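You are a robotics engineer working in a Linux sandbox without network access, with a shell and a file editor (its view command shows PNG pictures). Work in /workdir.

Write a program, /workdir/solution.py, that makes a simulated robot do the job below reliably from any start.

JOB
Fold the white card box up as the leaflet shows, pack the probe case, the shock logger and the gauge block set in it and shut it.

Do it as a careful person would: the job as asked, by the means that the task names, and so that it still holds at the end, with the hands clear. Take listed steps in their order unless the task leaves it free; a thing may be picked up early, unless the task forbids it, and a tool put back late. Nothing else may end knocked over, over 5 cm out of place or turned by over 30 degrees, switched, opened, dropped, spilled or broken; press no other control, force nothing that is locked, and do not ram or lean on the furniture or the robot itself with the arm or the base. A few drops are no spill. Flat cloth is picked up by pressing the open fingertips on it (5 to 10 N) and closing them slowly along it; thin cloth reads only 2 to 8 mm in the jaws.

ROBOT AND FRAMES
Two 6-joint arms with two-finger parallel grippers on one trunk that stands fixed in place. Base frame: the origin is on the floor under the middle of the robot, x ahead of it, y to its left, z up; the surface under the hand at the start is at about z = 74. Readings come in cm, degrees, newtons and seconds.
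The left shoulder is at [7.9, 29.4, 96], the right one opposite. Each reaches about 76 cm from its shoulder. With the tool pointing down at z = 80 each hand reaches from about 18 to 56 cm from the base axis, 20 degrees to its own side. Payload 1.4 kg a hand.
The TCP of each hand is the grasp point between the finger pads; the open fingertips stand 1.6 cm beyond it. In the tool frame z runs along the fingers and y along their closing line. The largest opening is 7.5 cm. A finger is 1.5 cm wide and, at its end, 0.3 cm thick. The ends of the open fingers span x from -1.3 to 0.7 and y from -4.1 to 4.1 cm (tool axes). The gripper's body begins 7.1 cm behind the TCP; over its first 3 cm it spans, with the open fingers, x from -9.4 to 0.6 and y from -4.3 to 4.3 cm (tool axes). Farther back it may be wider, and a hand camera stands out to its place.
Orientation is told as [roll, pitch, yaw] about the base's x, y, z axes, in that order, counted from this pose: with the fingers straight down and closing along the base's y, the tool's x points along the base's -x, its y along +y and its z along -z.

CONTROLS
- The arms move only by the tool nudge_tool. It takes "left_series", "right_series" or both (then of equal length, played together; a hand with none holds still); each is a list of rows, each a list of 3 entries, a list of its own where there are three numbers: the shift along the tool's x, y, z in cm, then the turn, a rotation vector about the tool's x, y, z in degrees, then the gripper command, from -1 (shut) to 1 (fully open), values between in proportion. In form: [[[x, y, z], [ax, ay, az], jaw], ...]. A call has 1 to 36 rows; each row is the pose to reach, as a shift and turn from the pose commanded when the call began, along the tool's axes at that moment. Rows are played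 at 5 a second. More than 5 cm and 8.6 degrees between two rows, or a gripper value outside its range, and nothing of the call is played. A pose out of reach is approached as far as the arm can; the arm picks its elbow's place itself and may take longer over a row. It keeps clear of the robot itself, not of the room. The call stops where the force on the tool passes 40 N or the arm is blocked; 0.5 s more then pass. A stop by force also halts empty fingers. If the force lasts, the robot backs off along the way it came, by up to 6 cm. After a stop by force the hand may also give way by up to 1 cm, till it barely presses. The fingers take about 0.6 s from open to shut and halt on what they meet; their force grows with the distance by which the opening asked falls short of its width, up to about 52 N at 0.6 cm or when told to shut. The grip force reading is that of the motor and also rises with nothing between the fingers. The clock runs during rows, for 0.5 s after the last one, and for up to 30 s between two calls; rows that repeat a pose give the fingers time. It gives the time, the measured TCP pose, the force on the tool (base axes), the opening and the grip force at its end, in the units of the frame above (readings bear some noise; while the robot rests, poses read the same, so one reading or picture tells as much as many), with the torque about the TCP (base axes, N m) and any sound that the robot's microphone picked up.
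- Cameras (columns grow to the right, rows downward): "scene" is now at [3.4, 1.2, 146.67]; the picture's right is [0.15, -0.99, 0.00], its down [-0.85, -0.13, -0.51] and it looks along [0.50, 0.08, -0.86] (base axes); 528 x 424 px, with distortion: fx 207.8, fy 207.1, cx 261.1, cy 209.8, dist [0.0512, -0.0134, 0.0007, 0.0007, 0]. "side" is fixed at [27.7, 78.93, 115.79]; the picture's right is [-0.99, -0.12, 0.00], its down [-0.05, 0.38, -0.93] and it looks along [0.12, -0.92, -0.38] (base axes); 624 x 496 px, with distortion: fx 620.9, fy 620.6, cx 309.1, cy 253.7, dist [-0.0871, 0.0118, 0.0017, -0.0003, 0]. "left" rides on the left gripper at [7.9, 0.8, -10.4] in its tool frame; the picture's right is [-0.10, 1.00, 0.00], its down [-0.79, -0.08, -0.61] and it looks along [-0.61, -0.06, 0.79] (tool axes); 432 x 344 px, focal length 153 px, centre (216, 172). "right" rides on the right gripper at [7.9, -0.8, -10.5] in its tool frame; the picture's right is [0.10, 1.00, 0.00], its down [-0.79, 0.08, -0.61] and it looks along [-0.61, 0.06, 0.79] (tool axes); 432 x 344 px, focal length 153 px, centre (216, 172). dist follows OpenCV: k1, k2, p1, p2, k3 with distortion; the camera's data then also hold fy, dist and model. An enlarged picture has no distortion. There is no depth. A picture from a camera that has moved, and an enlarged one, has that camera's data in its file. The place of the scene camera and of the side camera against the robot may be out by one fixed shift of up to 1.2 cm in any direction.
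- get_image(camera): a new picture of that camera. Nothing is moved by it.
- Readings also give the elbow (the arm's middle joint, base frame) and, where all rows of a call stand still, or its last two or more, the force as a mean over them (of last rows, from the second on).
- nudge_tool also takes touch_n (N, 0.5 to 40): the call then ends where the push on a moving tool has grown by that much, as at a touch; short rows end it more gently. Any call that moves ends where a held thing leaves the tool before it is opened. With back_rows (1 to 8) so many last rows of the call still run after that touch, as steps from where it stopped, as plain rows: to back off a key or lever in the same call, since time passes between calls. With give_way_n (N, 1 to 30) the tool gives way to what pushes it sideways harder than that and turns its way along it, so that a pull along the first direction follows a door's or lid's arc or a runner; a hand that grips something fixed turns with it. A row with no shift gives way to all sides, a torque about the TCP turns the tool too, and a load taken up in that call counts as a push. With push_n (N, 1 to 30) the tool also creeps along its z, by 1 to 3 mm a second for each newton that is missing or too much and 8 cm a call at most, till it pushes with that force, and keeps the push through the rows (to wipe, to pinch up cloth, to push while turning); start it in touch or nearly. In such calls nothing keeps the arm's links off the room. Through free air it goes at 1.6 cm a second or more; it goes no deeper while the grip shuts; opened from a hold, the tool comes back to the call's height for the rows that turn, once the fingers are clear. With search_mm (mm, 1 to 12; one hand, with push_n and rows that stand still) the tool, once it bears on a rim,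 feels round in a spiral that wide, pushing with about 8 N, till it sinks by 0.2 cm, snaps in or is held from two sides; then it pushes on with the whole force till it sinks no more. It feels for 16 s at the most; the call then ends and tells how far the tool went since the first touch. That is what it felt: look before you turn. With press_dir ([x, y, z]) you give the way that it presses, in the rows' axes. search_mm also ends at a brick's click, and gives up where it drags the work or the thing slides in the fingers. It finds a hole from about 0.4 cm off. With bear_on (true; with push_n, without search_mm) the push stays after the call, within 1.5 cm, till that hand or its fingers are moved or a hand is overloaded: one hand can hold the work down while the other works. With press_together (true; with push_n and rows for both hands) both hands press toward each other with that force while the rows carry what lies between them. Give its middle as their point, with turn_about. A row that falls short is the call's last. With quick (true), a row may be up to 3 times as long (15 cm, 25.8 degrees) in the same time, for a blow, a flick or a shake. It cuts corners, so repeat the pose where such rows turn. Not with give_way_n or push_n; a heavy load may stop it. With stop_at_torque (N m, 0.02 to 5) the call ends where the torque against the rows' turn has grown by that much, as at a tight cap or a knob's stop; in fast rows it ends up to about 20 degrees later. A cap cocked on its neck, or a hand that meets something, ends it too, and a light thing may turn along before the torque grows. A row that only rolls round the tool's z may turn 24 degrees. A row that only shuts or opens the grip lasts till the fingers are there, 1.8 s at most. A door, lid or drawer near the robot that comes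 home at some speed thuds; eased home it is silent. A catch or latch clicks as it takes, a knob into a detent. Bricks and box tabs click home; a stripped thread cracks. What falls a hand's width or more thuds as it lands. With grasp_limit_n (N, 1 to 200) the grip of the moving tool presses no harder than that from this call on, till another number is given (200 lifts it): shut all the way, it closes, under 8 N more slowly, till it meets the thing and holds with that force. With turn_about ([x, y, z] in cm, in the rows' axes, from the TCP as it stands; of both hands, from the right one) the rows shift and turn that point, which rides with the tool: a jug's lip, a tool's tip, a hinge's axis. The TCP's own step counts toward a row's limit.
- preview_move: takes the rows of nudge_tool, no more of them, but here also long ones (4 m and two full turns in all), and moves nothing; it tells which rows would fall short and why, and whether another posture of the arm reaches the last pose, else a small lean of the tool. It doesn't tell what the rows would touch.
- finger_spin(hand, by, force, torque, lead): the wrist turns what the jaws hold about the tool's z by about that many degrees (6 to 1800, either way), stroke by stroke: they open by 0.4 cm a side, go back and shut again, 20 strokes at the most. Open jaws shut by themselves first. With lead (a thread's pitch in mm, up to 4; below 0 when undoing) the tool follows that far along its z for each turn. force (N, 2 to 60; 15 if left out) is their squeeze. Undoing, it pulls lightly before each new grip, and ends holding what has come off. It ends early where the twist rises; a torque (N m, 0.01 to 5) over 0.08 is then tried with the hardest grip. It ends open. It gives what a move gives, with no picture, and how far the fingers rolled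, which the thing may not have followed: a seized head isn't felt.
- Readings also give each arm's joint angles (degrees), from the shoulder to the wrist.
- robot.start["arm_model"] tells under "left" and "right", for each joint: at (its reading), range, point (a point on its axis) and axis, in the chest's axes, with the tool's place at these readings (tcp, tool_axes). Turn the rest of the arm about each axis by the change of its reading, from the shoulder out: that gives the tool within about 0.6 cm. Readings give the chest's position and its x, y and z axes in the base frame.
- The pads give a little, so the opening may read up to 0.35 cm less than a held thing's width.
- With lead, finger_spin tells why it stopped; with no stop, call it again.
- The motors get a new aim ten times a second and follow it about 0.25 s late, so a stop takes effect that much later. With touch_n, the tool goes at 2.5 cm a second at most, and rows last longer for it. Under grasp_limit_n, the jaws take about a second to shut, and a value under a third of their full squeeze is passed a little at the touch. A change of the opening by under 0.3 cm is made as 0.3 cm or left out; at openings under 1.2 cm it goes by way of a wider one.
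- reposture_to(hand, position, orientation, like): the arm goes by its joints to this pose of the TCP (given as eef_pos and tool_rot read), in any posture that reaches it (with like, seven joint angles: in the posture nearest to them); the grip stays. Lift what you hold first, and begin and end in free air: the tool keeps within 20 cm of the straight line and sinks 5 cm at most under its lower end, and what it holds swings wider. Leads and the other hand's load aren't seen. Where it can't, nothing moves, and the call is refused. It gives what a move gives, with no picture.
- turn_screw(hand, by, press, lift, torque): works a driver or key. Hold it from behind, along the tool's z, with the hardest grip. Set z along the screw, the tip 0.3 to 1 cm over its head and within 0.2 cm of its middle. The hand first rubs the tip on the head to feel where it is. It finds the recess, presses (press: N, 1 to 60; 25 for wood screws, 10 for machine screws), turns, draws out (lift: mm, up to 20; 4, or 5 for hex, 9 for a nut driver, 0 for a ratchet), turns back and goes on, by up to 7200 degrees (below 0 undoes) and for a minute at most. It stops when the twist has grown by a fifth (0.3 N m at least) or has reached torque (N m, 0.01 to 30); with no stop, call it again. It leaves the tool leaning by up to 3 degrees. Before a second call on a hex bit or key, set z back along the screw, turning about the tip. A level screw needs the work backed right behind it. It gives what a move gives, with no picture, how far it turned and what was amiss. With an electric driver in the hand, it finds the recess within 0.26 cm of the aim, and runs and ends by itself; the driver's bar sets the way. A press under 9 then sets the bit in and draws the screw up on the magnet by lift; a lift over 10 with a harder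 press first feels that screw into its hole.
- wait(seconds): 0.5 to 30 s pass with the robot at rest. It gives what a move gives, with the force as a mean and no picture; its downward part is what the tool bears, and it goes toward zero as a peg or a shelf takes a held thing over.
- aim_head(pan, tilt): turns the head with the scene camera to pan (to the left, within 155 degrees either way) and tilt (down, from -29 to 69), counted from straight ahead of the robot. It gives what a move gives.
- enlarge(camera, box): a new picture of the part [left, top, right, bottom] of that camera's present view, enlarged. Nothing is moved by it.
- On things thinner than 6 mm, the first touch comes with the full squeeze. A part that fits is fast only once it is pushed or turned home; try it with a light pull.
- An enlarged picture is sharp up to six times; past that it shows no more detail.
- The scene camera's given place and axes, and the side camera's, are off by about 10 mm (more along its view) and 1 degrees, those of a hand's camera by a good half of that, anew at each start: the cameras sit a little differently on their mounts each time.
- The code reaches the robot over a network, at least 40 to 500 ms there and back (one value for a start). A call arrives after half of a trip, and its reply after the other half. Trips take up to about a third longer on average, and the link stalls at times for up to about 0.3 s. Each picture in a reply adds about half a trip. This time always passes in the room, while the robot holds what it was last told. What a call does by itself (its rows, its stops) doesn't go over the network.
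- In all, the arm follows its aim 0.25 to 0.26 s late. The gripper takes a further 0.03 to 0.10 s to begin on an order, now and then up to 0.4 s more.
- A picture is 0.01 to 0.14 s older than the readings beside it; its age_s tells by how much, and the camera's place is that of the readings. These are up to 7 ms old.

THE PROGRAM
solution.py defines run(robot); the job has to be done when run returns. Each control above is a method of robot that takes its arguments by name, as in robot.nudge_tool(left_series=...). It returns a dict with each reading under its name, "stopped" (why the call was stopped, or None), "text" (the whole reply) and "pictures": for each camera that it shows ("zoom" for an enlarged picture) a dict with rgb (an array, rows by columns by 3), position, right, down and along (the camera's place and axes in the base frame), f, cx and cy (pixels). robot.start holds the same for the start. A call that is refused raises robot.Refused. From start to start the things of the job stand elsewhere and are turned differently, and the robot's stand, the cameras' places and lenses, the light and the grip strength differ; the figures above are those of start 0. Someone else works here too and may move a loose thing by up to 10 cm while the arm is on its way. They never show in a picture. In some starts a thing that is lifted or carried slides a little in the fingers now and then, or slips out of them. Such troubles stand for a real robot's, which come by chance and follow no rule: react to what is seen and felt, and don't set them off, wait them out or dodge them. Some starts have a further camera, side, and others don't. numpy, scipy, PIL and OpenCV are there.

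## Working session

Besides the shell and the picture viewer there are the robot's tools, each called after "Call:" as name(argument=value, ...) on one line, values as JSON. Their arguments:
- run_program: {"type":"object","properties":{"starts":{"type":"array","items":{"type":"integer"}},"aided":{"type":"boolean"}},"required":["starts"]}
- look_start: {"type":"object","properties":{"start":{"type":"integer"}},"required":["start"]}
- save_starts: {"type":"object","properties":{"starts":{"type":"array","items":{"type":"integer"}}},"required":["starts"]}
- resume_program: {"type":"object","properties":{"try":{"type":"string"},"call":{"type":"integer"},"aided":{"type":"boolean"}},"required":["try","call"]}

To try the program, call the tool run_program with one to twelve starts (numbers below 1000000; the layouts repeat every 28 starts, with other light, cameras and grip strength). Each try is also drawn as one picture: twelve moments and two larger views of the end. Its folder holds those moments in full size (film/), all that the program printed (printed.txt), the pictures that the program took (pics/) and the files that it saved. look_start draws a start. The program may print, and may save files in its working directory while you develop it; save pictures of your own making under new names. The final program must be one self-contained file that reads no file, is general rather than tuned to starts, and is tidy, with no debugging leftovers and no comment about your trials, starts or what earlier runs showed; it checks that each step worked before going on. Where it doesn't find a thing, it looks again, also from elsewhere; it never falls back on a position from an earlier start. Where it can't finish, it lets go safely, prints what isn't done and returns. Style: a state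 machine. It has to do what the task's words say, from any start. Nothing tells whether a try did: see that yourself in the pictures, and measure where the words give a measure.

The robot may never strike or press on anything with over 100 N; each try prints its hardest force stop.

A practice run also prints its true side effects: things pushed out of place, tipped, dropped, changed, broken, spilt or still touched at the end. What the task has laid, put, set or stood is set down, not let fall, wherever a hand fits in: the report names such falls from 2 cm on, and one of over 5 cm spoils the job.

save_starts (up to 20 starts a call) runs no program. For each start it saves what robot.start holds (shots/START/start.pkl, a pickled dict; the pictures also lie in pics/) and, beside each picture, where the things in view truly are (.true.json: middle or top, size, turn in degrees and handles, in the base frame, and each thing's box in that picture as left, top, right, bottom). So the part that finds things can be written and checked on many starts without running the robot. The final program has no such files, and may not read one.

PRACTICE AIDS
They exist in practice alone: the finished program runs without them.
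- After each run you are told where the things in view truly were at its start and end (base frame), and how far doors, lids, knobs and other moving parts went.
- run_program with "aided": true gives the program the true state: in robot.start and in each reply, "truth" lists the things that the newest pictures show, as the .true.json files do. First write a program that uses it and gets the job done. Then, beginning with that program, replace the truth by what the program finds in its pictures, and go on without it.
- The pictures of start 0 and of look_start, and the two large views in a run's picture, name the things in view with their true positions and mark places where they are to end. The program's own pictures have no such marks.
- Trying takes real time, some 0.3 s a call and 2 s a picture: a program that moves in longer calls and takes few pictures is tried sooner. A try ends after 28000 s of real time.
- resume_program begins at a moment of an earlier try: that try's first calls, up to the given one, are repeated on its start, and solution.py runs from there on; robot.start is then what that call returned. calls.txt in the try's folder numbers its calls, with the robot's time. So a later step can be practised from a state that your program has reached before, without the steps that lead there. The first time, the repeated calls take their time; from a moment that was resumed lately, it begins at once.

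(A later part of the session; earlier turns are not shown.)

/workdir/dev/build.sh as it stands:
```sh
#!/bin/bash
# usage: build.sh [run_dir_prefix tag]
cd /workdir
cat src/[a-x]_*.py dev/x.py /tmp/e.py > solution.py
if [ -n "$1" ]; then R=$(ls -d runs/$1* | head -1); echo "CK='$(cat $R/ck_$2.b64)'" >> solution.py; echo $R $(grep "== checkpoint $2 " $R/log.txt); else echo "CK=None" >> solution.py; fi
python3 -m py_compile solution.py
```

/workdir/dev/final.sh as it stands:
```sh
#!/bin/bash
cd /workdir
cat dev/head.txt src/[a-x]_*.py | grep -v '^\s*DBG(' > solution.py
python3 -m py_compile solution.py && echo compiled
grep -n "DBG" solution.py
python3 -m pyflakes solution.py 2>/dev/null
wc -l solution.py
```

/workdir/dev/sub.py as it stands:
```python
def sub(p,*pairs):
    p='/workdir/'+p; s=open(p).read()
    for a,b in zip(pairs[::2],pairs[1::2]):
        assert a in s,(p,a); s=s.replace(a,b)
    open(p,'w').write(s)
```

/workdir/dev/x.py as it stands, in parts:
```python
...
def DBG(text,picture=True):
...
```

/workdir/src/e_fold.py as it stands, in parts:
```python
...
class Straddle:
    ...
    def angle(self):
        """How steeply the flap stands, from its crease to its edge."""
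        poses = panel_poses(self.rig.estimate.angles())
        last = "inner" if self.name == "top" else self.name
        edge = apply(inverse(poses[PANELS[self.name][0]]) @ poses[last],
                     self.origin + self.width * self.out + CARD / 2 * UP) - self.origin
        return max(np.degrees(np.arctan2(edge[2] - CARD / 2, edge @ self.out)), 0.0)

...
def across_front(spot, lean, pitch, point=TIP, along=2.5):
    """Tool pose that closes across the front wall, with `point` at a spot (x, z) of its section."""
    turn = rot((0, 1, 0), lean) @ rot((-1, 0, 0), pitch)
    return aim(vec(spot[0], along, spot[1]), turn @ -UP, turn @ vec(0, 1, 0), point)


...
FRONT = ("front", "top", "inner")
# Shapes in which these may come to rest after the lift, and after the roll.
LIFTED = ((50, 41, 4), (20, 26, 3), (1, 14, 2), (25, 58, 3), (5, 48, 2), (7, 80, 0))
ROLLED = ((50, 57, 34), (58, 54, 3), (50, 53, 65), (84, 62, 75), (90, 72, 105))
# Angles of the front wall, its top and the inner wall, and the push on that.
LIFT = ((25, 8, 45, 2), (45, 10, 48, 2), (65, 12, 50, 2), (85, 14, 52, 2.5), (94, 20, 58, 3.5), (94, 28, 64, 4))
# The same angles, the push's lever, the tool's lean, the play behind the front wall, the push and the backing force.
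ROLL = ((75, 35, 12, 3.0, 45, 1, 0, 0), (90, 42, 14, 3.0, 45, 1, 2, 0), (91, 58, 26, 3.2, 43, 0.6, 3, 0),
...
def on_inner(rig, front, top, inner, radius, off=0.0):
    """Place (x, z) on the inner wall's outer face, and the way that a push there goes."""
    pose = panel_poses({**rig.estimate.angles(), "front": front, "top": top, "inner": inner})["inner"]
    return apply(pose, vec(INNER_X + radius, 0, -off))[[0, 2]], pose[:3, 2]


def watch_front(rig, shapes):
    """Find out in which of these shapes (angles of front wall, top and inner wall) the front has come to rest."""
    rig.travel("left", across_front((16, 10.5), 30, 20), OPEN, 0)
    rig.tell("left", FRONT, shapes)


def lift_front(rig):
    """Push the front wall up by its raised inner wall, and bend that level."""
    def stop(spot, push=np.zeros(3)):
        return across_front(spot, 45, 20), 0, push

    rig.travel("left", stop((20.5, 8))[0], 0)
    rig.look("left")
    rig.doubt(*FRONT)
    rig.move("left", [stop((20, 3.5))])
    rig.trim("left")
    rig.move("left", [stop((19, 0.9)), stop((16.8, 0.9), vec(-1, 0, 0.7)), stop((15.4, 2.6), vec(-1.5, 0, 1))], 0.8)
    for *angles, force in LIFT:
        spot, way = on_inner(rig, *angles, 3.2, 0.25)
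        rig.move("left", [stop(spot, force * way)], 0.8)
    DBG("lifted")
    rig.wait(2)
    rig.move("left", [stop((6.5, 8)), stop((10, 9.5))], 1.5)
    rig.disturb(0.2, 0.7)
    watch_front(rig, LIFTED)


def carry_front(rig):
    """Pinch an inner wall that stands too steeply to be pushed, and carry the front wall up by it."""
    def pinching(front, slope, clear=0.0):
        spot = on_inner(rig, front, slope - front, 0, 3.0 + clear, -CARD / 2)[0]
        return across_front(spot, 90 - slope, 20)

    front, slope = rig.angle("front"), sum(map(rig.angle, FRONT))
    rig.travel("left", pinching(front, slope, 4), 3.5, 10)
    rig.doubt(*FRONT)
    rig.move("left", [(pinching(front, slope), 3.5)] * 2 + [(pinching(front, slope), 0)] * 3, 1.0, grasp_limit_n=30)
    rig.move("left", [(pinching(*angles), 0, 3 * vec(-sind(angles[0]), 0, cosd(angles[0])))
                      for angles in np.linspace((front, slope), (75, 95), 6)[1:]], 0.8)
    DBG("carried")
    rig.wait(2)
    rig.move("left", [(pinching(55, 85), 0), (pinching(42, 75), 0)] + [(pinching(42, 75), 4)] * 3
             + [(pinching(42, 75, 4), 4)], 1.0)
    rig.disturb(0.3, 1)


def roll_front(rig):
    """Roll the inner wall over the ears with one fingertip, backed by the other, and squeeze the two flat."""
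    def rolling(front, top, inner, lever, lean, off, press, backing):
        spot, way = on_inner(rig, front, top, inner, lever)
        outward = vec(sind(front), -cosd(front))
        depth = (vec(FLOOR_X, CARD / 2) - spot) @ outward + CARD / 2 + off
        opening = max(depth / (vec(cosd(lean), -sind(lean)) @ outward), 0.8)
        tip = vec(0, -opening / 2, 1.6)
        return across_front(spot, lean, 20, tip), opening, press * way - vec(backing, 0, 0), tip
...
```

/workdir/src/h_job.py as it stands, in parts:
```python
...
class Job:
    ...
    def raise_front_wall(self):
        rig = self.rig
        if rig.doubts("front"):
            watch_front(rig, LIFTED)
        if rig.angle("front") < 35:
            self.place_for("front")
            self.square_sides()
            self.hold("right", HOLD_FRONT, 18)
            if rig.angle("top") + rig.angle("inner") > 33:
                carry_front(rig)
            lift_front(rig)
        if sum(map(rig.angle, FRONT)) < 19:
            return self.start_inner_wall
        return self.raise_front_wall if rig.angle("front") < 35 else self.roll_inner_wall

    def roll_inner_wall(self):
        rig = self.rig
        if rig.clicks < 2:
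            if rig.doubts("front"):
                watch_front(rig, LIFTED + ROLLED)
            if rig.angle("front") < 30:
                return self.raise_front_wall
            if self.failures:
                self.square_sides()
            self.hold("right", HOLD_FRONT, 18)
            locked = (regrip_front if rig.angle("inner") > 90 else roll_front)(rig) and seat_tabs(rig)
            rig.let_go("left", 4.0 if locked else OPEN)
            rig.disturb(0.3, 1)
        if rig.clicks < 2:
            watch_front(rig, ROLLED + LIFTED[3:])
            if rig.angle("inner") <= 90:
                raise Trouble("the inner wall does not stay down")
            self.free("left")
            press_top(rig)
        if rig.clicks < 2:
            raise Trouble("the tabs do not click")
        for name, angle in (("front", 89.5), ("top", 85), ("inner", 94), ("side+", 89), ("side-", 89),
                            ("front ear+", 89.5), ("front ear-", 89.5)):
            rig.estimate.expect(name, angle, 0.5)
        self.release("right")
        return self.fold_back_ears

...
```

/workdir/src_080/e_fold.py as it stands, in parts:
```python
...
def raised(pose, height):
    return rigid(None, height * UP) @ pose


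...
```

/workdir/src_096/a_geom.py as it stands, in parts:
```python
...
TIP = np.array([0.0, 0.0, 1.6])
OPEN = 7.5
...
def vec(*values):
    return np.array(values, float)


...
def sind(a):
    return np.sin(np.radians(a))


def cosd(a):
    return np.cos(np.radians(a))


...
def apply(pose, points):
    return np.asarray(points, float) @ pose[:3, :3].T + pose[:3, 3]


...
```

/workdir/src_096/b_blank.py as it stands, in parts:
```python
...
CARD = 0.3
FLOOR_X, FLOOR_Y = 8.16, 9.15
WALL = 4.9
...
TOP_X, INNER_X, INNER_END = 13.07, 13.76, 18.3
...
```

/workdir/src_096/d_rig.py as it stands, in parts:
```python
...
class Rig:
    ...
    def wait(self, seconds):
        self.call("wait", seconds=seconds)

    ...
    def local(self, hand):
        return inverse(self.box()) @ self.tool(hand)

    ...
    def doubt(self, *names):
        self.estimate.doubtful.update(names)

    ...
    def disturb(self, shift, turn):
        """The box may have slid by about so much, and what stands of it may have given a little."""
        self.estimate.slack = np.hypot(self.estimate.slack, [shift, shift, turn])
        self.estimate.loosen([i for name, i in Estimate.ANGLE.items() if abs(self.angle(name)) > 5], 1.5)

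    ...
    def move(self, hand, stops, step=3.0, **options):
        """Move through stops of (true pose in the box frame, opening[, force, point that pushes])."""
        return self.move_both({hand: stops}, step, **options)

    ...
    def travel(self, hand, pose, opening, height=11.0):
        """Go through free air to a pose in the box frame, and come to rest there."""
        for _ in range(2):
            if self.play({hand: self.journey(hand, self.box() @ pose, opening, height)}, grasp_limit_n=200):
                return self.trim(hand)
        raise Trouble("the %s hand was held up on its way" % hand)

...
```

```bash
cd /workdir; python3 - <<'E'
exec(open('/workdir/dev/sub.py').read())
s=open('src/e_fold.py').read()
a=s.index('def carry_front(rig):'); b=s.index('def roll_front(rig):')
s=s[:a]+'''def carry_front(rig):
    """Pinch an inner wall that gives way to a push at its root, and carry the front wall up by it."""
    def pinching(front, slope, force=0.0, opening=0):
        root = vec(FLOOR_X, CARD / 2) + WALL * vec(cosd(front), sind(front)) + 0.7 * vec(cosd(slope), sind(slope))
        return across_front(root, 90 - slope, 20), opening, force * vec(-sind(front), 0, cosd(front))

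    edge = on_inner(rig, *map(rig.angle, FRONT), 4.6)[0][0]
    middle, opening = (edge + TOP_X) / 2, min(abs(edge - TOP_X) + 4, OPEN)
    rig.travel("left", across_front((middle, 9), 0, 20), opening, 9)
    rig.doubt(*FRONT)
    rig.move("left", [(across_front((middle, 0.8), 0, 20), opening)] * 2 + [pinching(0, 90, 0, 2)] + [pinching(0, 90)] * 4, 1.0)
    DBG("pinched")
    rig.move("left", [pinching(*stop) for stop in CARRY], 0.6)
    DBG("carried")
    rig.wait(3)
    rig.move("left", [pinching(70, 98), pinching(50, 90)] + [pinching(50, 90, 0, 4)] * 3
             + [(raised(pinching(50, 90)[0], 6), 4)], 1.0)
    rig.disturb(0.3, 1)
    watch_front(rig, LIFTED + SUNK)


'''+s[b:]
open('src/e_fold.py','w').write(s)
sub('src/e_fold.py','''# Shapes in which these may come to rest after the lift, and after the roll.
LIFTED = ((50, 41, 4), (20, 26, 3), (1, 14, 2), (25, 58, 3), (5, 48, 2), (7, 80, 0))
''','''# Shapes in which these may come to rest: after the lift, after a push that bent only the top, and after the roll.
LIFTED = ((50, 41, 4), (20, 26, 3), (1, 14, 2))
SUNK = ((18, 60, 1), (5, 48, 2), (9, 88, 0))
''','''# The same angles, the push's lever''','''# Angles of the front wall and of the inner wall (against the table) when that is carried, and the pull.
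CARRY = ((15, 95, 3), (35, 102, 5), (60, 103, 8), (80, 103, 9), (90, 103, 9))
# The angles as for the lift, the push's lever''','''    DBG("lifted")
    rig.wait(2)
''','''    DBG("lifted")
    rig.wait(2)
    rests_on_wall = apply(rig.local("left"), TIP)[2] > 4.5
''','''    rig.disturb(0.2, 0.7)
    watch_front(rig, LIFTED)
''','''    rig.disturb(0.2, 0.7)
    watch_front(rig, LIFTED if rests_on_wall else SUNK + LIFTED[1:])
''')
sub('src/h_job.py','''            watch_front(rig, LIFTED)
''','''            watch_front(rig, LIFTED + SUNK)
''','''            if rig.angle("top") + rig.angle("inner") > 33:
                carry_front(rig)
            lift_front(rig)
''','''            (carry_front if sum(map(rig.angle, FRONT)) > 33 and self.failures else lift_front)(rig)
''','watch_front(rig, LIFTED + ROLLED)','watch_front(rig, LIFTED + ROLLED + SUNK)','ROLLED + LIFTED[3:]','ROLLED + SUNK')
E
grep -n "The angles as for" src/e_fold.py; grep -n "def raise_front_wall" -A16 src/h_job.py
```

```text
240:# The angles as for the lift, the push's lever, the tool's lean, the play behind the front wall, the push and the backing force.
199:    def raise_front_wall(self):
200-        rig = self.rig
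201-        if rig.doubts("front"):
202-            watch_front(rig, LIFTED + SUNK)
203-        if rig.angle("front") < 35:
204-            self.place_for("front")
205-            self.square_sides()
206-            self.hold("right", HOLD_FRONT, 18)
207-            (carry_front if sum(map(rig.angle, FRONT)) > 33 and self.failures else lift_front)(rig)
208-        if sum(map(rig.angle, FRONT)) < 19:
209-            return self.start_inner_wall
210-        return self.raise_front_wall if rig.angle("front") < 35 else self.roll_inner_wall
211-
212-    def roll_inner_wall(self):
213-        rig = self.rig
214-        if rig.clicks < 2:
215-            if rig.doubts("front"):
```

```bash
cd /workdir; python3 - <<'E'
exec(open('/workdir/dev/sub.py').read())
sub('src/h_job.py',' > 33 and self.failures else',' > 33 else')
sub('src/e_fold.py',"# The angles as for the lift, the push's lever, the tool's lean, the play behind the front wall, the push and the backing force.","# Angles as for the lift, the push's lever, the tool's lean, the play behind the front wall, the push and the backing force.")
E
python3 dev/afresh.py 131 raise_front_wall "setup((36.3,-22.7,83),sp=88,sm=90,fep=90,fem=90,bep=-13,bem=-33,F=18,T=60,I=1)" "g.doubt(*FRONT)"
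```

```text
(no output)
```

Call:
resume_program(try="098_start131", call=315, aided=true)

```text
start 131: the program ran to its end; ended at 899 s after 96 calls; force stops 0; side effects: none; picture: runs/107_start131/film.png
truly, at the start (base frame, cm): white card box middle [34.5, -22.2, 74.1], turned -162.0 degrees; probe case middle [36.3, 11.8, 75.4], turned 94.0 degrees; white card box inside top [34.6, -22.3, 74.3], turned -162.0 degrees; shock logger middle [43.9, 12.8, 75.4], turned 101.0 degrees; gauge block set middle [28.7, 10.9, 75.3], turned 99.0 degrees; goods tray middle [36.3, 11.8, 74.5], turned 97.0 degrees; white card box front wall middle [31.3, -12.1, 74.1], turned to -0.0 degrees (shut 90.0, open 0.0); white card box wall top middle [30.5, -9.4, 74.1], turned to -0.0 degrees (shut 90.0, open 0.0); white card box right side middle [23.5, -25.7, 74.1], turned to 0.0 degrees (shut 90.0, open 0.0); white card box left side middle [45.6, -18.7, 74.1], turned to 0.0 degrees (shut 90.0, open 0.0); white card box back wall middle [37.8, -32.3, 74.1], turned to -0.0 degrees (shut 90.0, open 0.0); white card box inner wall middle [29.6, -6.8, 74.1], turned to 0.0 degrees (shut 90.0, open 0.0); white card box right front ear middle [20.2, -15.5, 74.1], turned to -0.0 degrees (shut 90.0, open 0.0); white card box left front ear middle [42.3, -8.4, 74.1], turned to -0.0 degrees (shut 90.0, open 0.0); white card box right back ear middle [26.7, -35.8, 74.1], turned to 0.0 degrees (shut 90.0, open 0.0); white card box left back ear middle [48.8, -28.7, 74.1], turned to 0.0 degrees (shut 90.0, open 0.0)
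truly, at the end (base frame, cm): white card box middle [36.9, -19.4, 74.1], turned 173.0 degrees; probe case middle [36.3, 11.8, 75.4], turned 94.0 degrees; white card box inside top [36.9, -19.5, 74.3], turned 173.0 degrees; shock logger middle [43.9, 12.8, 75.4], turned 101.0 degrees; gauge block set middle [28.7, 10.9, 75.3], turned 99.0 degrees; white card box wall top middle [37.9, -11.6, 79.1], turned to 83.1 degrees (shut 90.0, open 0.0); white card box right front ear middle [31.6, -10.8, 76.7], turned to 89.6 degrees (shut 90.0, open 0.0); white card box front wall middle [37.9, -11.3, 76.6], turned to 89.5 degrees (shut 90.0, open 0.0); white card box inner wall middle [37.8, -12.0, 76.7], turned to 96.0 degrees (shut 90.0, open 0.0); white card box back wall middle [35.7, -29.9, 74.2], turned to 0.2 degrees (shut 90.0, open 0.0); white card box left front ear middle [44.0, -12.3, 76.6], turned to 89.6 degrees (shut 90.0, open 0.0); white card box right back ear middle [26.0, -28.6, 76.6], turned to -12.9 degrees (shut 90.0, open 0.0); white card box right side middle [27.8, -18.3, 76.6], turned to 88.9 degrees (shut 90.0, open 0.0); white card box left back ear middle [46.3, -30.7, 76.6], turned to -32.6 degrees (shut 90.0, open 0.0); white card box left side middle [46.0, -20.5, 76.6], turned to 90.3 degrees (shut 90.0, open 0.0); white card box lid middle [34.5, -40.0, 74.2], turned to -0.3 degrees (shut 90.0, open 0.0)
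truly, parts that move: white card box front wall turns from 90 (shut) to 0 (open) degrees: -0 at the start, -0 to 90.6 on the way, 89.5 at the end; white card box wall top turns from 90 (shut) to 0 (open) degrees: -0 at the start, -0 to 97.1 on the way, 83.1 at the end; white card box right side turns from 90 (shut) to 0 (open) degrees: 0 at the start, 0 to 91.6 on the way, 88.9 at the end; white card box left side turns from 90 (shut) to 0 (open) degrees: 0 at the start, 0 to 90.5 on the way, 90.3 at the end; white card box back wall turns from 90 (shut) to 0 (open) degrees: -0 at the start, -0.3 to 2.3 on the way, 0.2 at the end; white card box inner wall turns from 90 (shut) to 0 (open) degrees: 0 at the start, -2.3 to 106.7 on the way, 96 at the end; white card box right front ear turns from 90 (shut) to 0 (open) degrees: -0 at the start, -0 to 98.5 on the way, 89.6 at the end; white card box left front ear turns from 90 (shut) to 0 (open) degrees: -0 at the start, -0 to 92.2 on the way, 89.6 at the end
```

```bash
cd /workdir; cut -c1-260 runs/107_start131/log.txt | grep -v " lag " | sed 's/be+=[^ ]* //; s/be-=[^ ]* //; s/ r \[.*\]  F/ F/' | grep -v "look r"
```

```text
== find_blank
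717 #8 survey [ 34.  -22.4  83. ] 0.88
736 #20 look l m0.91 twice box 35.7 -22.6 y83 t0 (+0.6 -0.2 +4)| F=19 T=62 s+=88 fe+=93 s-=90 fe-=92 be-=-33
== raise_front_wall
751 #27 tell [0.67 0.8  0.69 0.76 0.75 0.78]: l [19.3  3.4  8.8] [12.8  2.9 12.5] w7.5 g0 F[1 1 0] F=19 T=62 s+=88 fe+=93 s-=90 fe-=92 be-=-33
   told box 35.7 -22.6 y83 t0 (+0.4 -0.0 +3)| F=19(15) T=62(37) I=0(13) s+=88 fe+=93 s-=90 fe-=92 be-=-33
751 #27 place front: [ 36.1 -22.6  85.8] 16.4 -> [ 38. -19.  84.] 6.9
779 #36 place front: [ 37.7 -19.   84.5] 6.9 -> [ 38. -19.  84.] 6.9
819 #56 pinched: l [13.3  2.3  1.4] [13.1  2.3  1.4] w0.2 g53 F[1 1 2] F=13 T=77(37) I=-1(13) s+=88 fe+=93 s-=90 fe-=92 be-=-33
825 #58 carried: l [7.8 2.2 5.9] [7.6 2.1 5.8] w0.2 g53 F[ 7 -1 -1] F=91(16) T=12(37) I=-2(13) s+=88 fe+=93 s-=90 fe-=92 be-=-33
838 #65 tell [0.71 0.46 0.45 0.47 0.38 0.51]: l [19.6  2.8  8.3] [13.   2.6 12. ] w7.5 g0 F[-1 -1  0] F=50(16) T=36 I=-1(13) s+=88 fe+=92 s-=90 fe-=92 be-=-33
   told box 36.8 -19.2 y83 t0 (+0.8 +0.6 +3)| F=50 T=36(39) s+=88 fe+=92 s-=90 fe-=92 be-=-33
== roll_inner_wall
857 #69 roll 47: l [11.4  2.2  5.2] [8.5 2.  8.1] w4.0 g0 F[2 0 0] F=71(48) T=48(39) s+=88 fe+=92 s-=90 fe-=92 be-=-33
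859 #71 roll 56: l [10.   2.2  3.4] [6.  2.  7.4] w5.6 g0 F[2 0 1] F=80(48) T=65(39) I=3 s+=88 fe+=92 s-=90 fe-=92 be-=-33
861 #73 roll 84: l [9.6 2.3 1.5] [5.1 2.1 5.7] w6.3 g1 F[ 0 -1  3] F=81(48) T=86(39) I=6(2) s+=88 fe+=92 s-=90 fe-=92 be-=-33
863 #75 roll 100: l [9.1 2.3 0.9] [4.5 2.  4.7] w6.0 g1 F[1 0 3] F=88(48) T=92(39) I=8(2) s+=90 fe+=98(92) s-=90 fe-=92 be-=-33
865 #77 roll 115: l [8.7 2.2 1.3] [4.5 2.  4.2] w5.0 g1 F[2 0 4] F=88(48) T=95(39) I=12(2) s+=92 fe+=97(92) s-=90 fe-=92 be-=-33
   >> #78 stopped in row 3 (left hand): the held thing left the tool; the commanded pose is now the measured one
868 #80 roll 130: l [8.7 2.1 1.7] [5.  2.  3.7] w4.1 g1 F[ 1 -1  5] F=87(48) T=93(39) I=27(2) s+=91 fe+=93 s-=90 fe-=90 be-=-33
   >> #81 stopped in row 4 (left hand): the held thing left the tool; the commanded pose is now the measured one
871 #83 roll 145: l [8.5 2.1 1.8] [5.5 2.  3. ] w3.3 g4 F[2 0 4] F=88(48) T=92(39) I=44(2) s+=91 fe+=91 s-=90 fe-=90 be-=-33
   >> #84 stopped in row 5 (left hand): the held thing left the tool; the commanded pose is now the measured one
874 #86 roll 160: l [8.4 2.1 1.8] [6.2 2.  2.3] w2.3 g4 F[2 0 3] F=89(48) T=97(39) I=58(2) s+=91 fe+=90 s-=90 fe-=90 be-=-33
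878 #88 squeezed: l [8.4 2.1 2.2] [6.5 2.  2.3] w1.9 g46 F[ 3 -1  1] F=89(48) T=94(39) I=67(2) s+=91 fe+=90 s-=90 fe-=90 be-=-33
886 #90 rocked hard: l [8.3 2.1 2.1] [7.5 2.  2.1] w0.9 g53 F[5 2 0] F=90(48) T=74(39) I=107(2) s+=89 fe+=90 s-=90 fe-=90 be-=-33
889 #92 loose: l [9.9 2.1 1.8] [8.  2.  1.8] w1.9 g2 F[-5 -1  0] F=90(48) T=78(39) I=102(2) s+=89 fe+=90 s-=90 fe-=90 be-=-33
   >> #93 heard: click, click
893 #94 drawn: l [9.9 2.6 0.1] [8.  2.6 0.1] w1.9 g2 F[-4 -1  7] F=90(48) T=83(39) I=97(2) s+=89 fe+=90 s-=90 fe-=90 be-=-33
== fold_back_ears
real 178 t 899
```

```bash
cd /workdir; python3 dev/afresh.py 131 raise_front_wall "setup((36.3,-22.7,83),sp=88,sm=90,fep=90,fem=90,bep=-13,bem=-33,F=5,T=38,I=1)" "g.doubt(*FRONT)"
```

```text
(no output)
```

Call:
resume_program(try="098_start131", call=259, aided=true)

```text
start 131: the program ran to its end; ended at 767 s after 95 calls; force stops 0; side effects: none; picture: runs/108_start131/film.png
truly, at the start (base frame, cm): white card box middle [34.5, -22.2, 74.1], turned -162.0 degrees; probe case middle [36.3, 11.8, 75.4], turned 94.0 degrees; white card box inside top [34.6, -22.3, 74.3], turned -162.0 degrees; shock logger middle [43.9, 12.8, 75.4], turned 101.0 degrees; gauge block set middle [28.7, 10.9, 75.3], turned 99.0 degrees; goods tray middle [36.3, 11.8, 74.5], turned 97.0 degrees; white card box front wall middle [31.3, -12.1, 74.1], turned to -0.0 degrees (shut 90.0, open 0.0); white card box wall top middle [30.5, -9.4, 74.1], turned to -0.0 degrees (shut 90.0, open 0.0); white card box right side middle [23.5, -25.7, 74.1], turned to 0.0 degrees (shut 90.0, open 0.0); white card box left side middle [45.6, -18.7, 74.1], turned to 0.0 degrees (shut 90.0, open 0.0); white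 card box back wall middle [37.8, -32.3, 74.1], turned to -0.0 degrees (shut 90.0, open 0.0); white card box inner wall middle [29.6, -6.8, 74.1], turned to 0.0 degrees (shut 90.0, open 0.0); white card box right front ear middle [20.2, -15.5, 74.1], turned to -0.0 degrees (shut 90.0, open 0.0); white card box left front ear middle [42.3, -8.4, 74.1], turned to -0.0 degrees (shut 90.0, open 0.0); white card box right back ear middle [26.7, -35.8, 74.1], turned to 0.0 degrees (shut 90.0, open 0.0); white card box left back ear middle [48.8, -28.7, 74.1], turned to 0.0 degrees (shut 90.0, open 0.0)
truly, at the end (base frame, cm): white card box middle [36.1, -20.7, 74.1], turned 173.0 degrees; probe case middle [36.3, 11.8, 75.4], turned 94.0 degrees; white card box inside top [36.1, -20.9, 74.3], turned 173.0 degrees; shock logger middle [43.9, 12.8, 75.4], turned 101.0 degrees; gauge block set middle [28.7, 10.9, 75.3], turned 99.0 degrees; white card box wall top middle [37.0, -12.9, 79.1], turned to 83.3 degrees (shut 90.0, open 0.0); white card box front wall middle [37.1, -12.6, 76.6], turned to 89.4 degrees (shut 90.0, open 0.0); white card box inner wall middle [37.0, -13.3, 76.7], turned to 95.8 degrees (shut 90.0, open 0.0); white card box right front ear middle [30.8, -12.2, 76.7], turned to 89.6 degrees (shut 90.0, open 0.0); white card box back wall middle [34.9, -31.3, 74.2], turned to 0.1 degrees (shut 90.0, open 0.0); white card box left front ear middle [43.2, -13.6, 76.6], turned to 89.6 degrees (shut 90.0, open 0.0); white card box right back ear middle [25.2, -30.0, 76.6], turned to -13.0 degrees (shut 90.0, open 0.0); white card box right side middle [27.0, -19.7, 76.6], turned to 88.8 degrees (shut 90.0, open 0.0); white card box left back ear middle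 [45.5, -32.0, 76.6], turned to -32.7 degrees (shut 90.0, open 0.0); white card box left side middle [45.2, -21.8, 76.6], turned to 90.5 degrees (shut 90.0, open 0.0); white card box lid middle [33.8, -41.3, 74.2], turned to -0.1 degrees (shut 90.0, open 0.0)
truly, parts that move: white card box front wall turns from 90 (shut) to 0 (open) degrees: -0 at the start, -0.1 to 90.6 on the way, 89.4 at the end; white card box wall top turns from 90 (shut) to 0 (open) degrees: -0 at the start, -0 to 97.8 on the way, 83.3 at the end; white card box right side turns from 90 (shut) to 0 (open) degrees: 0 at the start, 0 to 91 on the way, 88.8 at the end; white card box left side turns from 90 (shut) to 0 (open) degrees: 0 at the start, 0 to 90.6 on the way, 90.5 at the end; white card box back wall turns from 90 (shut) to 0 (open) degrees: -0 at the start, -0 to 1 on the way, 0.1 at the end; white card box inner wall turns from 90 (shut) to 0 (open) degrees: 0 at the start, -0.5 to 106.6 on the way, 95.8 at the end; white card box right front ear turns from 90 (shut) to 0 (open) degrees: -0 at the start, -0 to 93.9 on the way, 89.6 at the end; white card box left front ear turns from 90 (shut) to 0 (open) degrees: -0 at the start, -0 to 91.4 on the way, 89.6 at the end
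```

```bash
cd /workdir; cut -c1-260 runs/108_start131/log.txt | grep -v " lag " | sed 's/be+=[^ ]* //; s/be-=[^ ]* //; s/ r \[.*\]  F/ F/; s/s+=.*//' | grep -v "look r" | head -16; sed -n 372,382p runs/098_start131/calls.txt
```

```text
== find_blank
608 #8 survey [ 34. -20.  83.] 0.82
625 #19 look l m0.84 twice box 35.8 -20.8 y82 t0 (+0.8 -0.1 +4)| F=0(5) T=20(38) 
== raise_front_wall
642 #27 tell [0.64 0.91 0.91 0.72 0.92 0.77]: l [19.1  3.5  8.7] [12.6  3.  12.4] w7.5 g0 F[1 1 0] F=0(5) T=20(38) 
   told box 35.8 -20.8 y82 t0 (+0.7 +0.1 +3)| F=0(-4) T=20(32) I=0(-12) 
642 #27 place front: [ 36.5 -20.7  84.8] 10.7 -> [ 38. -20.  84.] 8.1
693 #49 look l m0.90 box 36.0 -20.7 y83 t0 (+0.7 +0.5 +2)| F=0(-5) T=20(34) I=0(-9) 
706 #58 lifted: l [5.1 2.3 5.4] [5.1 2.3 5.4] w0.0 g41 F[1 1 3] F=90(-5) T=82(34) I=9(-9) 
715 #65 tell [0.74 0.39 0.43]: l [19.5  2.6  8.2] [13.   2.5 12. ] w7.5 g0 F[ 0  0 -1] F=51(-5) T=45(34) I=2(-9) 
   told box 36.0 -20.7 y84 t0 (+0.8 +0.6 +2)| F=51 T=45 I=2(7) 
== roll_inner_wall
727 #69 roll 47: l [11.8  1.9  5.1] [8.7 1.8 8.2] w4.3 g0 F[1 0 0] F=68(50) T=49(44) I=2(7) 
729 #71 roll 56: l [9.9 1.9 3.4] [5.9 1.8 7.5] w5.7 g0 F[ 0 -1  2] F=80(50) T=63(44) I=4 
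731 #73 roll 84: l [9.6 2.  1.7] [5.  1.8 6. ] w6.3 g1 F[0 0 3] F=82(50) T=80(44) I=7 
733 #75 roll 100: l [9.1 2.  1.1] [4.6 1.9 4.8] w5.8 g1 F[1 0 3] F=86(50) T=91(44) I=9 
372 841.2 s wait
373 842.3 s wait
374 842.5 s get_image
375 853.3 s nudge_tool
376 858.2 s nudge_tool
377 859.5 s aim_head
378 859.7 s get_image
379 860.0 s enlarge
380 864.0 s nudge_tool
381 864.2 s get_image
382 867.8 s nudge_tool
```

```bash
cd /workdir; python3 dev/afresh.py 131 roll_inner_wall "setup((36.3,-22.7,83),sp=88,sm=90,fep=90,fem=90,bep=-13,bem=-33,F=9,T=88,I=1)" "g.doubt(*FRONT)"
```

```text
(no output)
```

Call:
resume_program(try="098_start131", call=374, aided=true)

```text
start 131: the program ran to its end; ended at 1088 s after 117 calls; force stops 0; side effects: none; picture: runs/109_start131/film.png
truly, at the start (base frame, cm): white card box middle [34.5, -22.2, 74.1], turned -162.0 degrees; probe case middle [36.3, 11.8, 75.4], turned 94.0 degrees; white card box inside top [34.6, -22.3, 74.3], turned -162.0 degrees; shock logger middle [43.9, 12.8, 75.4], turned 101.0 degrees; gauge block set middle [28.7, 10.9, 75.3], turned 99.0 degrees; goods tray middle [36.3, 11.8, 74.5], turned 97.0 degrees; white card box front wall middle [31.3, -12.1, 74.1], turned to -0.0 degrees (shut 90.0, open 0.0); white card box wall top middle [30.5, -9.4, 74.1], turned to -0.0 degrees (shut 90.0, open 0.0); white card box right side middle [23.5, -25.7, 74.1], turned to 0.0 degrees (shut 90.0, open 0.0); white card box left side middle [45.6, -18.7, 74.1], turned to 0.0 degrees (shut 90.0, open 0.0); white card box back wall middle [37.8, -32.3, 74.1], turned to -0.0 degrees (shut 90.0, open 0.0); white card box inner wall middle [29.6, -6.8, 74.1], turned to 0.0 degrees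 (shut 90.0, open 0.0); white card box right front ear middle [20.2, -15.5, 74.1], turned to -0.0 degrees (shut 90.0, open 0.0); white card box left front ear middle [42.3, -8.4, 74.1], turned to -0.0 degrees (shut 90.0, open 0.0); white card box right back ear middle [26.7, -35.8, 74.1], turned to 0.0 degrees (shut 90.0, open 0.0); white card box left back ear middle [48.8, -28.7, 74.1], turned to 0.0 degrees (shut 90.0, open 0.0)
truly, at the end (base frame, cm): white card box middle [37.4, -18.6, 74.1], turned 174.0 degrees; probe case middle [36.3, 11.8, 75.4], turned 94.0 degrees; white card box inside top [37.4, -18.8, 74.3], turned 174.0 degrees; shock logger middle [43.9, 12.8, 75.4], turned 101.0 degrees; gauge block set middle [28.7, 10.9, 75.3], turned 99.0 degrees; white card box wall top middle [38.3, -10.8, 79.1], turned to 81.8 degrees (shut 90.0, open 0.0); white card box front wall middle [38.3, -10.5, 76.6], turned to 89.5 degrees (shut 90.0, open 0.0); white card box inner wall middle [38.2, -11.2, 76.7], turned to 97.2 degrees (shut 90.0, open 0.0); white card box right front ear middle [32.0, -10.2, 76.7], turned to 89.6 degrees (shut 90.0, open 0.0); white card box back wall middle [36.3, -29.2, 74.2], turned to 0.3 degrees (shut 90.0, open 0.0); white card box left front ear middle [44.4, -11.5, 76.5], turned to 89.6 degrees (shut 90.0, open 0.0); white card box right back ear middle [26.6, -28.1, 76.6], turned to -12.9 degrees (shut 90.0, open 0.0); white card box right side middle [28.3, -17.7, 76.6], turned to 88.8 degrees (shut 90.0, open 0.0); white card box left side middle [46.5, -19.6, 76.6], turned to 91.4 degrees (shut 90.0, open 0.0); white card box left back ear middle [46.9, -29.8, 76.6], turned to -32.5 degrees (shut 90.0, open 0.0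); white card box lid middle [35.3, -39.2, 74.2], turned to -0.3 degrees (shut 90.0, open 0.0)
truly, parts that move: white card box front wall turns from 90 (shut) to 0 (open) degrees: -0 at the start, -0.2 to 90.7 on the way, 89.5 at the end; white card box wall top turns from 90 (shut) to 0 (open) degrees: -0 at the start, -0 to 158.5 on the way, 81.8 at the end; white card box right side turns from 90 (shut) to 0 (open) degrees: 0 at the start, 0 to 92 on the way, 88.8 at the end; white card box left side turns from 90 (shut) to 0 (open) degrees: 0 at the start, 0 to 92 on the way, 91.4 at the end; white card box back wall turns from 90 (shut) to 0 (open) degrees: -0 at the start, -0.2 to 0.3 on the way, 0.3 at the end; white card box inner wall turns from 90 (shut) to 0 (open) degrees: 0 at the start, -1.8 to 110.5 on the way, 97.2 at the end; white card box right front ear turns from 90 (shut) to 0 (open) degrees: -0 at the start, -0 to 103.4 on the way, 89.6 at the end; white card box left front ear turns from 90 (shut) to 0 (open) degrees: -0 at the start, -0 to 104.6 on the way, 89.6 at the end
```

```bash
cd /workdir; cut -c1-260 runs/109_start131/log.txt | grep -v " lag " | sed 's/be+=[^ ]* //; s/be-=[^ ]* //; s/ r \[.*\]  F/ F/; s/s+=.*//' | grep -v "look r" | head -24
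cp -r src src_109; dev/final.sh; awk 'length>128' solution.py; cp solution.py dev/final_110.py
```

```text
== find_blank
852 #8 survey [ 34. -22.  83.] 0.87
871 #20 look l m0.83 twice box 35.4 -22.5 y83 t0 (+0.2 -0.3 +4)| F=8 T=93 
== roll_inner_wall
886 #27 tell [0.46 0.68 0.67 0.72 0.45 0.45 0.59 0.61 0.64 0.65 0.76]: l [18.8  3.8  8.6] [12.3  3.4 12.3] w7.5 g0 F[1 1 0] F=8 T=93 
   told box 35.4 -22.5 y83 t0 (+0.1 -0.2 +3)| F=8(3) T=93(88) 
== raise_front_wall
886 #27 place front: [ 35.5 -22.7  85.7] 19.7 -> [ 38. -19.  84.] 6.9
925 #35 place front: [ 38.1 -18.7  84.6] 6.7 -> [ 38. -19.  84.] 6.9
965 #56 pinched: l [13.7  2.1  1. ] [13.5  2.1  1. ] w0.2 g53 F[-1  0  0] F=4 T=87 I=-1(5) 
971 #58 carried: l [8.2 2.1 5.8] [8.  2.1 5.7] w0.2 g53 F[13  4 -1] F=91(4) T=14(90) I=-2(5) 
983 #64 tell [0.61 0.35 0.39 0.44 0.32 0.44]: l [19.8  2.6  8.1] [13.2  2.4 11.8] w7.5 g0 F[-1 -1  0] F=50(4) T=42(90) I=-2(5) 
   told box 37.5 -18.8 y84 t0 (+0.3 +0.4 +2)| F=50 T=42 I=-2(3) 
== again roll_inner_wall
1045 #90 roll 47: l [11.7  2.4  5.2] [8.8 2.3 8. ] w4.0 g0 F[ 1  1 -1] F=64(51) T=60(39) 
1047 #92 roll 56: l [10.3  2.4  3. ] [6.3 2.2 7. ] w5.7 g0 F[2 1 1] F=70(51) T=83(39) 
1049 #94 roll 84: l [10.   2.5  1.2] [5.3 2.3 5.5] w6.3 g0 F[1 1 3] F=73(51) T=98(39) I=6(2) 
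1051 #96 roll 100: l [9.3 2.4 1.5] [4.9 2.2 5.2] w5.8 g1 F[5 1 6] F=74(51) T=95(39) I=10(2) 
1053 #98 roll 115: l [9.1 2.3 1.6] [4.8 2.1 4.6] w5.2 g9 F[6 3 9] F=76(51) T=83(39) I=30(2) 
1054 #100 roll 130: l [8.9 2.3 2. ] [5.2 2.1 4. ] w4.2 g8 F[6 1 8] F=82(51) T=57(39) I=67(2) 
1056 #102 roll 145: l [8.7 2.3 2.1] [5.5 2.1 3.3] w3.4 g11 F[5 2 8] F=89(51) T=30(39) I=104(2) 
1058 #104 roll 160: l [8.7 2.2 2.4] [6.5 2.2 2.9] w2.3 g3 F[3 2 1] F=88(51) T=66(39) I=89(2) 
1062 #106 squeezed: l [8.6 2.3 1.8] [7.7 2.3 1.8] w0.8 g51 F[-2 -4  0] F=90(51) T=70(39) I=110(2) 
1066 #108 loose: l [10.   2.3  1.6] [8.1 2.2 1.6] w1.9 g1 F[-5 -1  1] F=90(51) T=70(39) I=109(2) 
compiled
2297 solution.py
```

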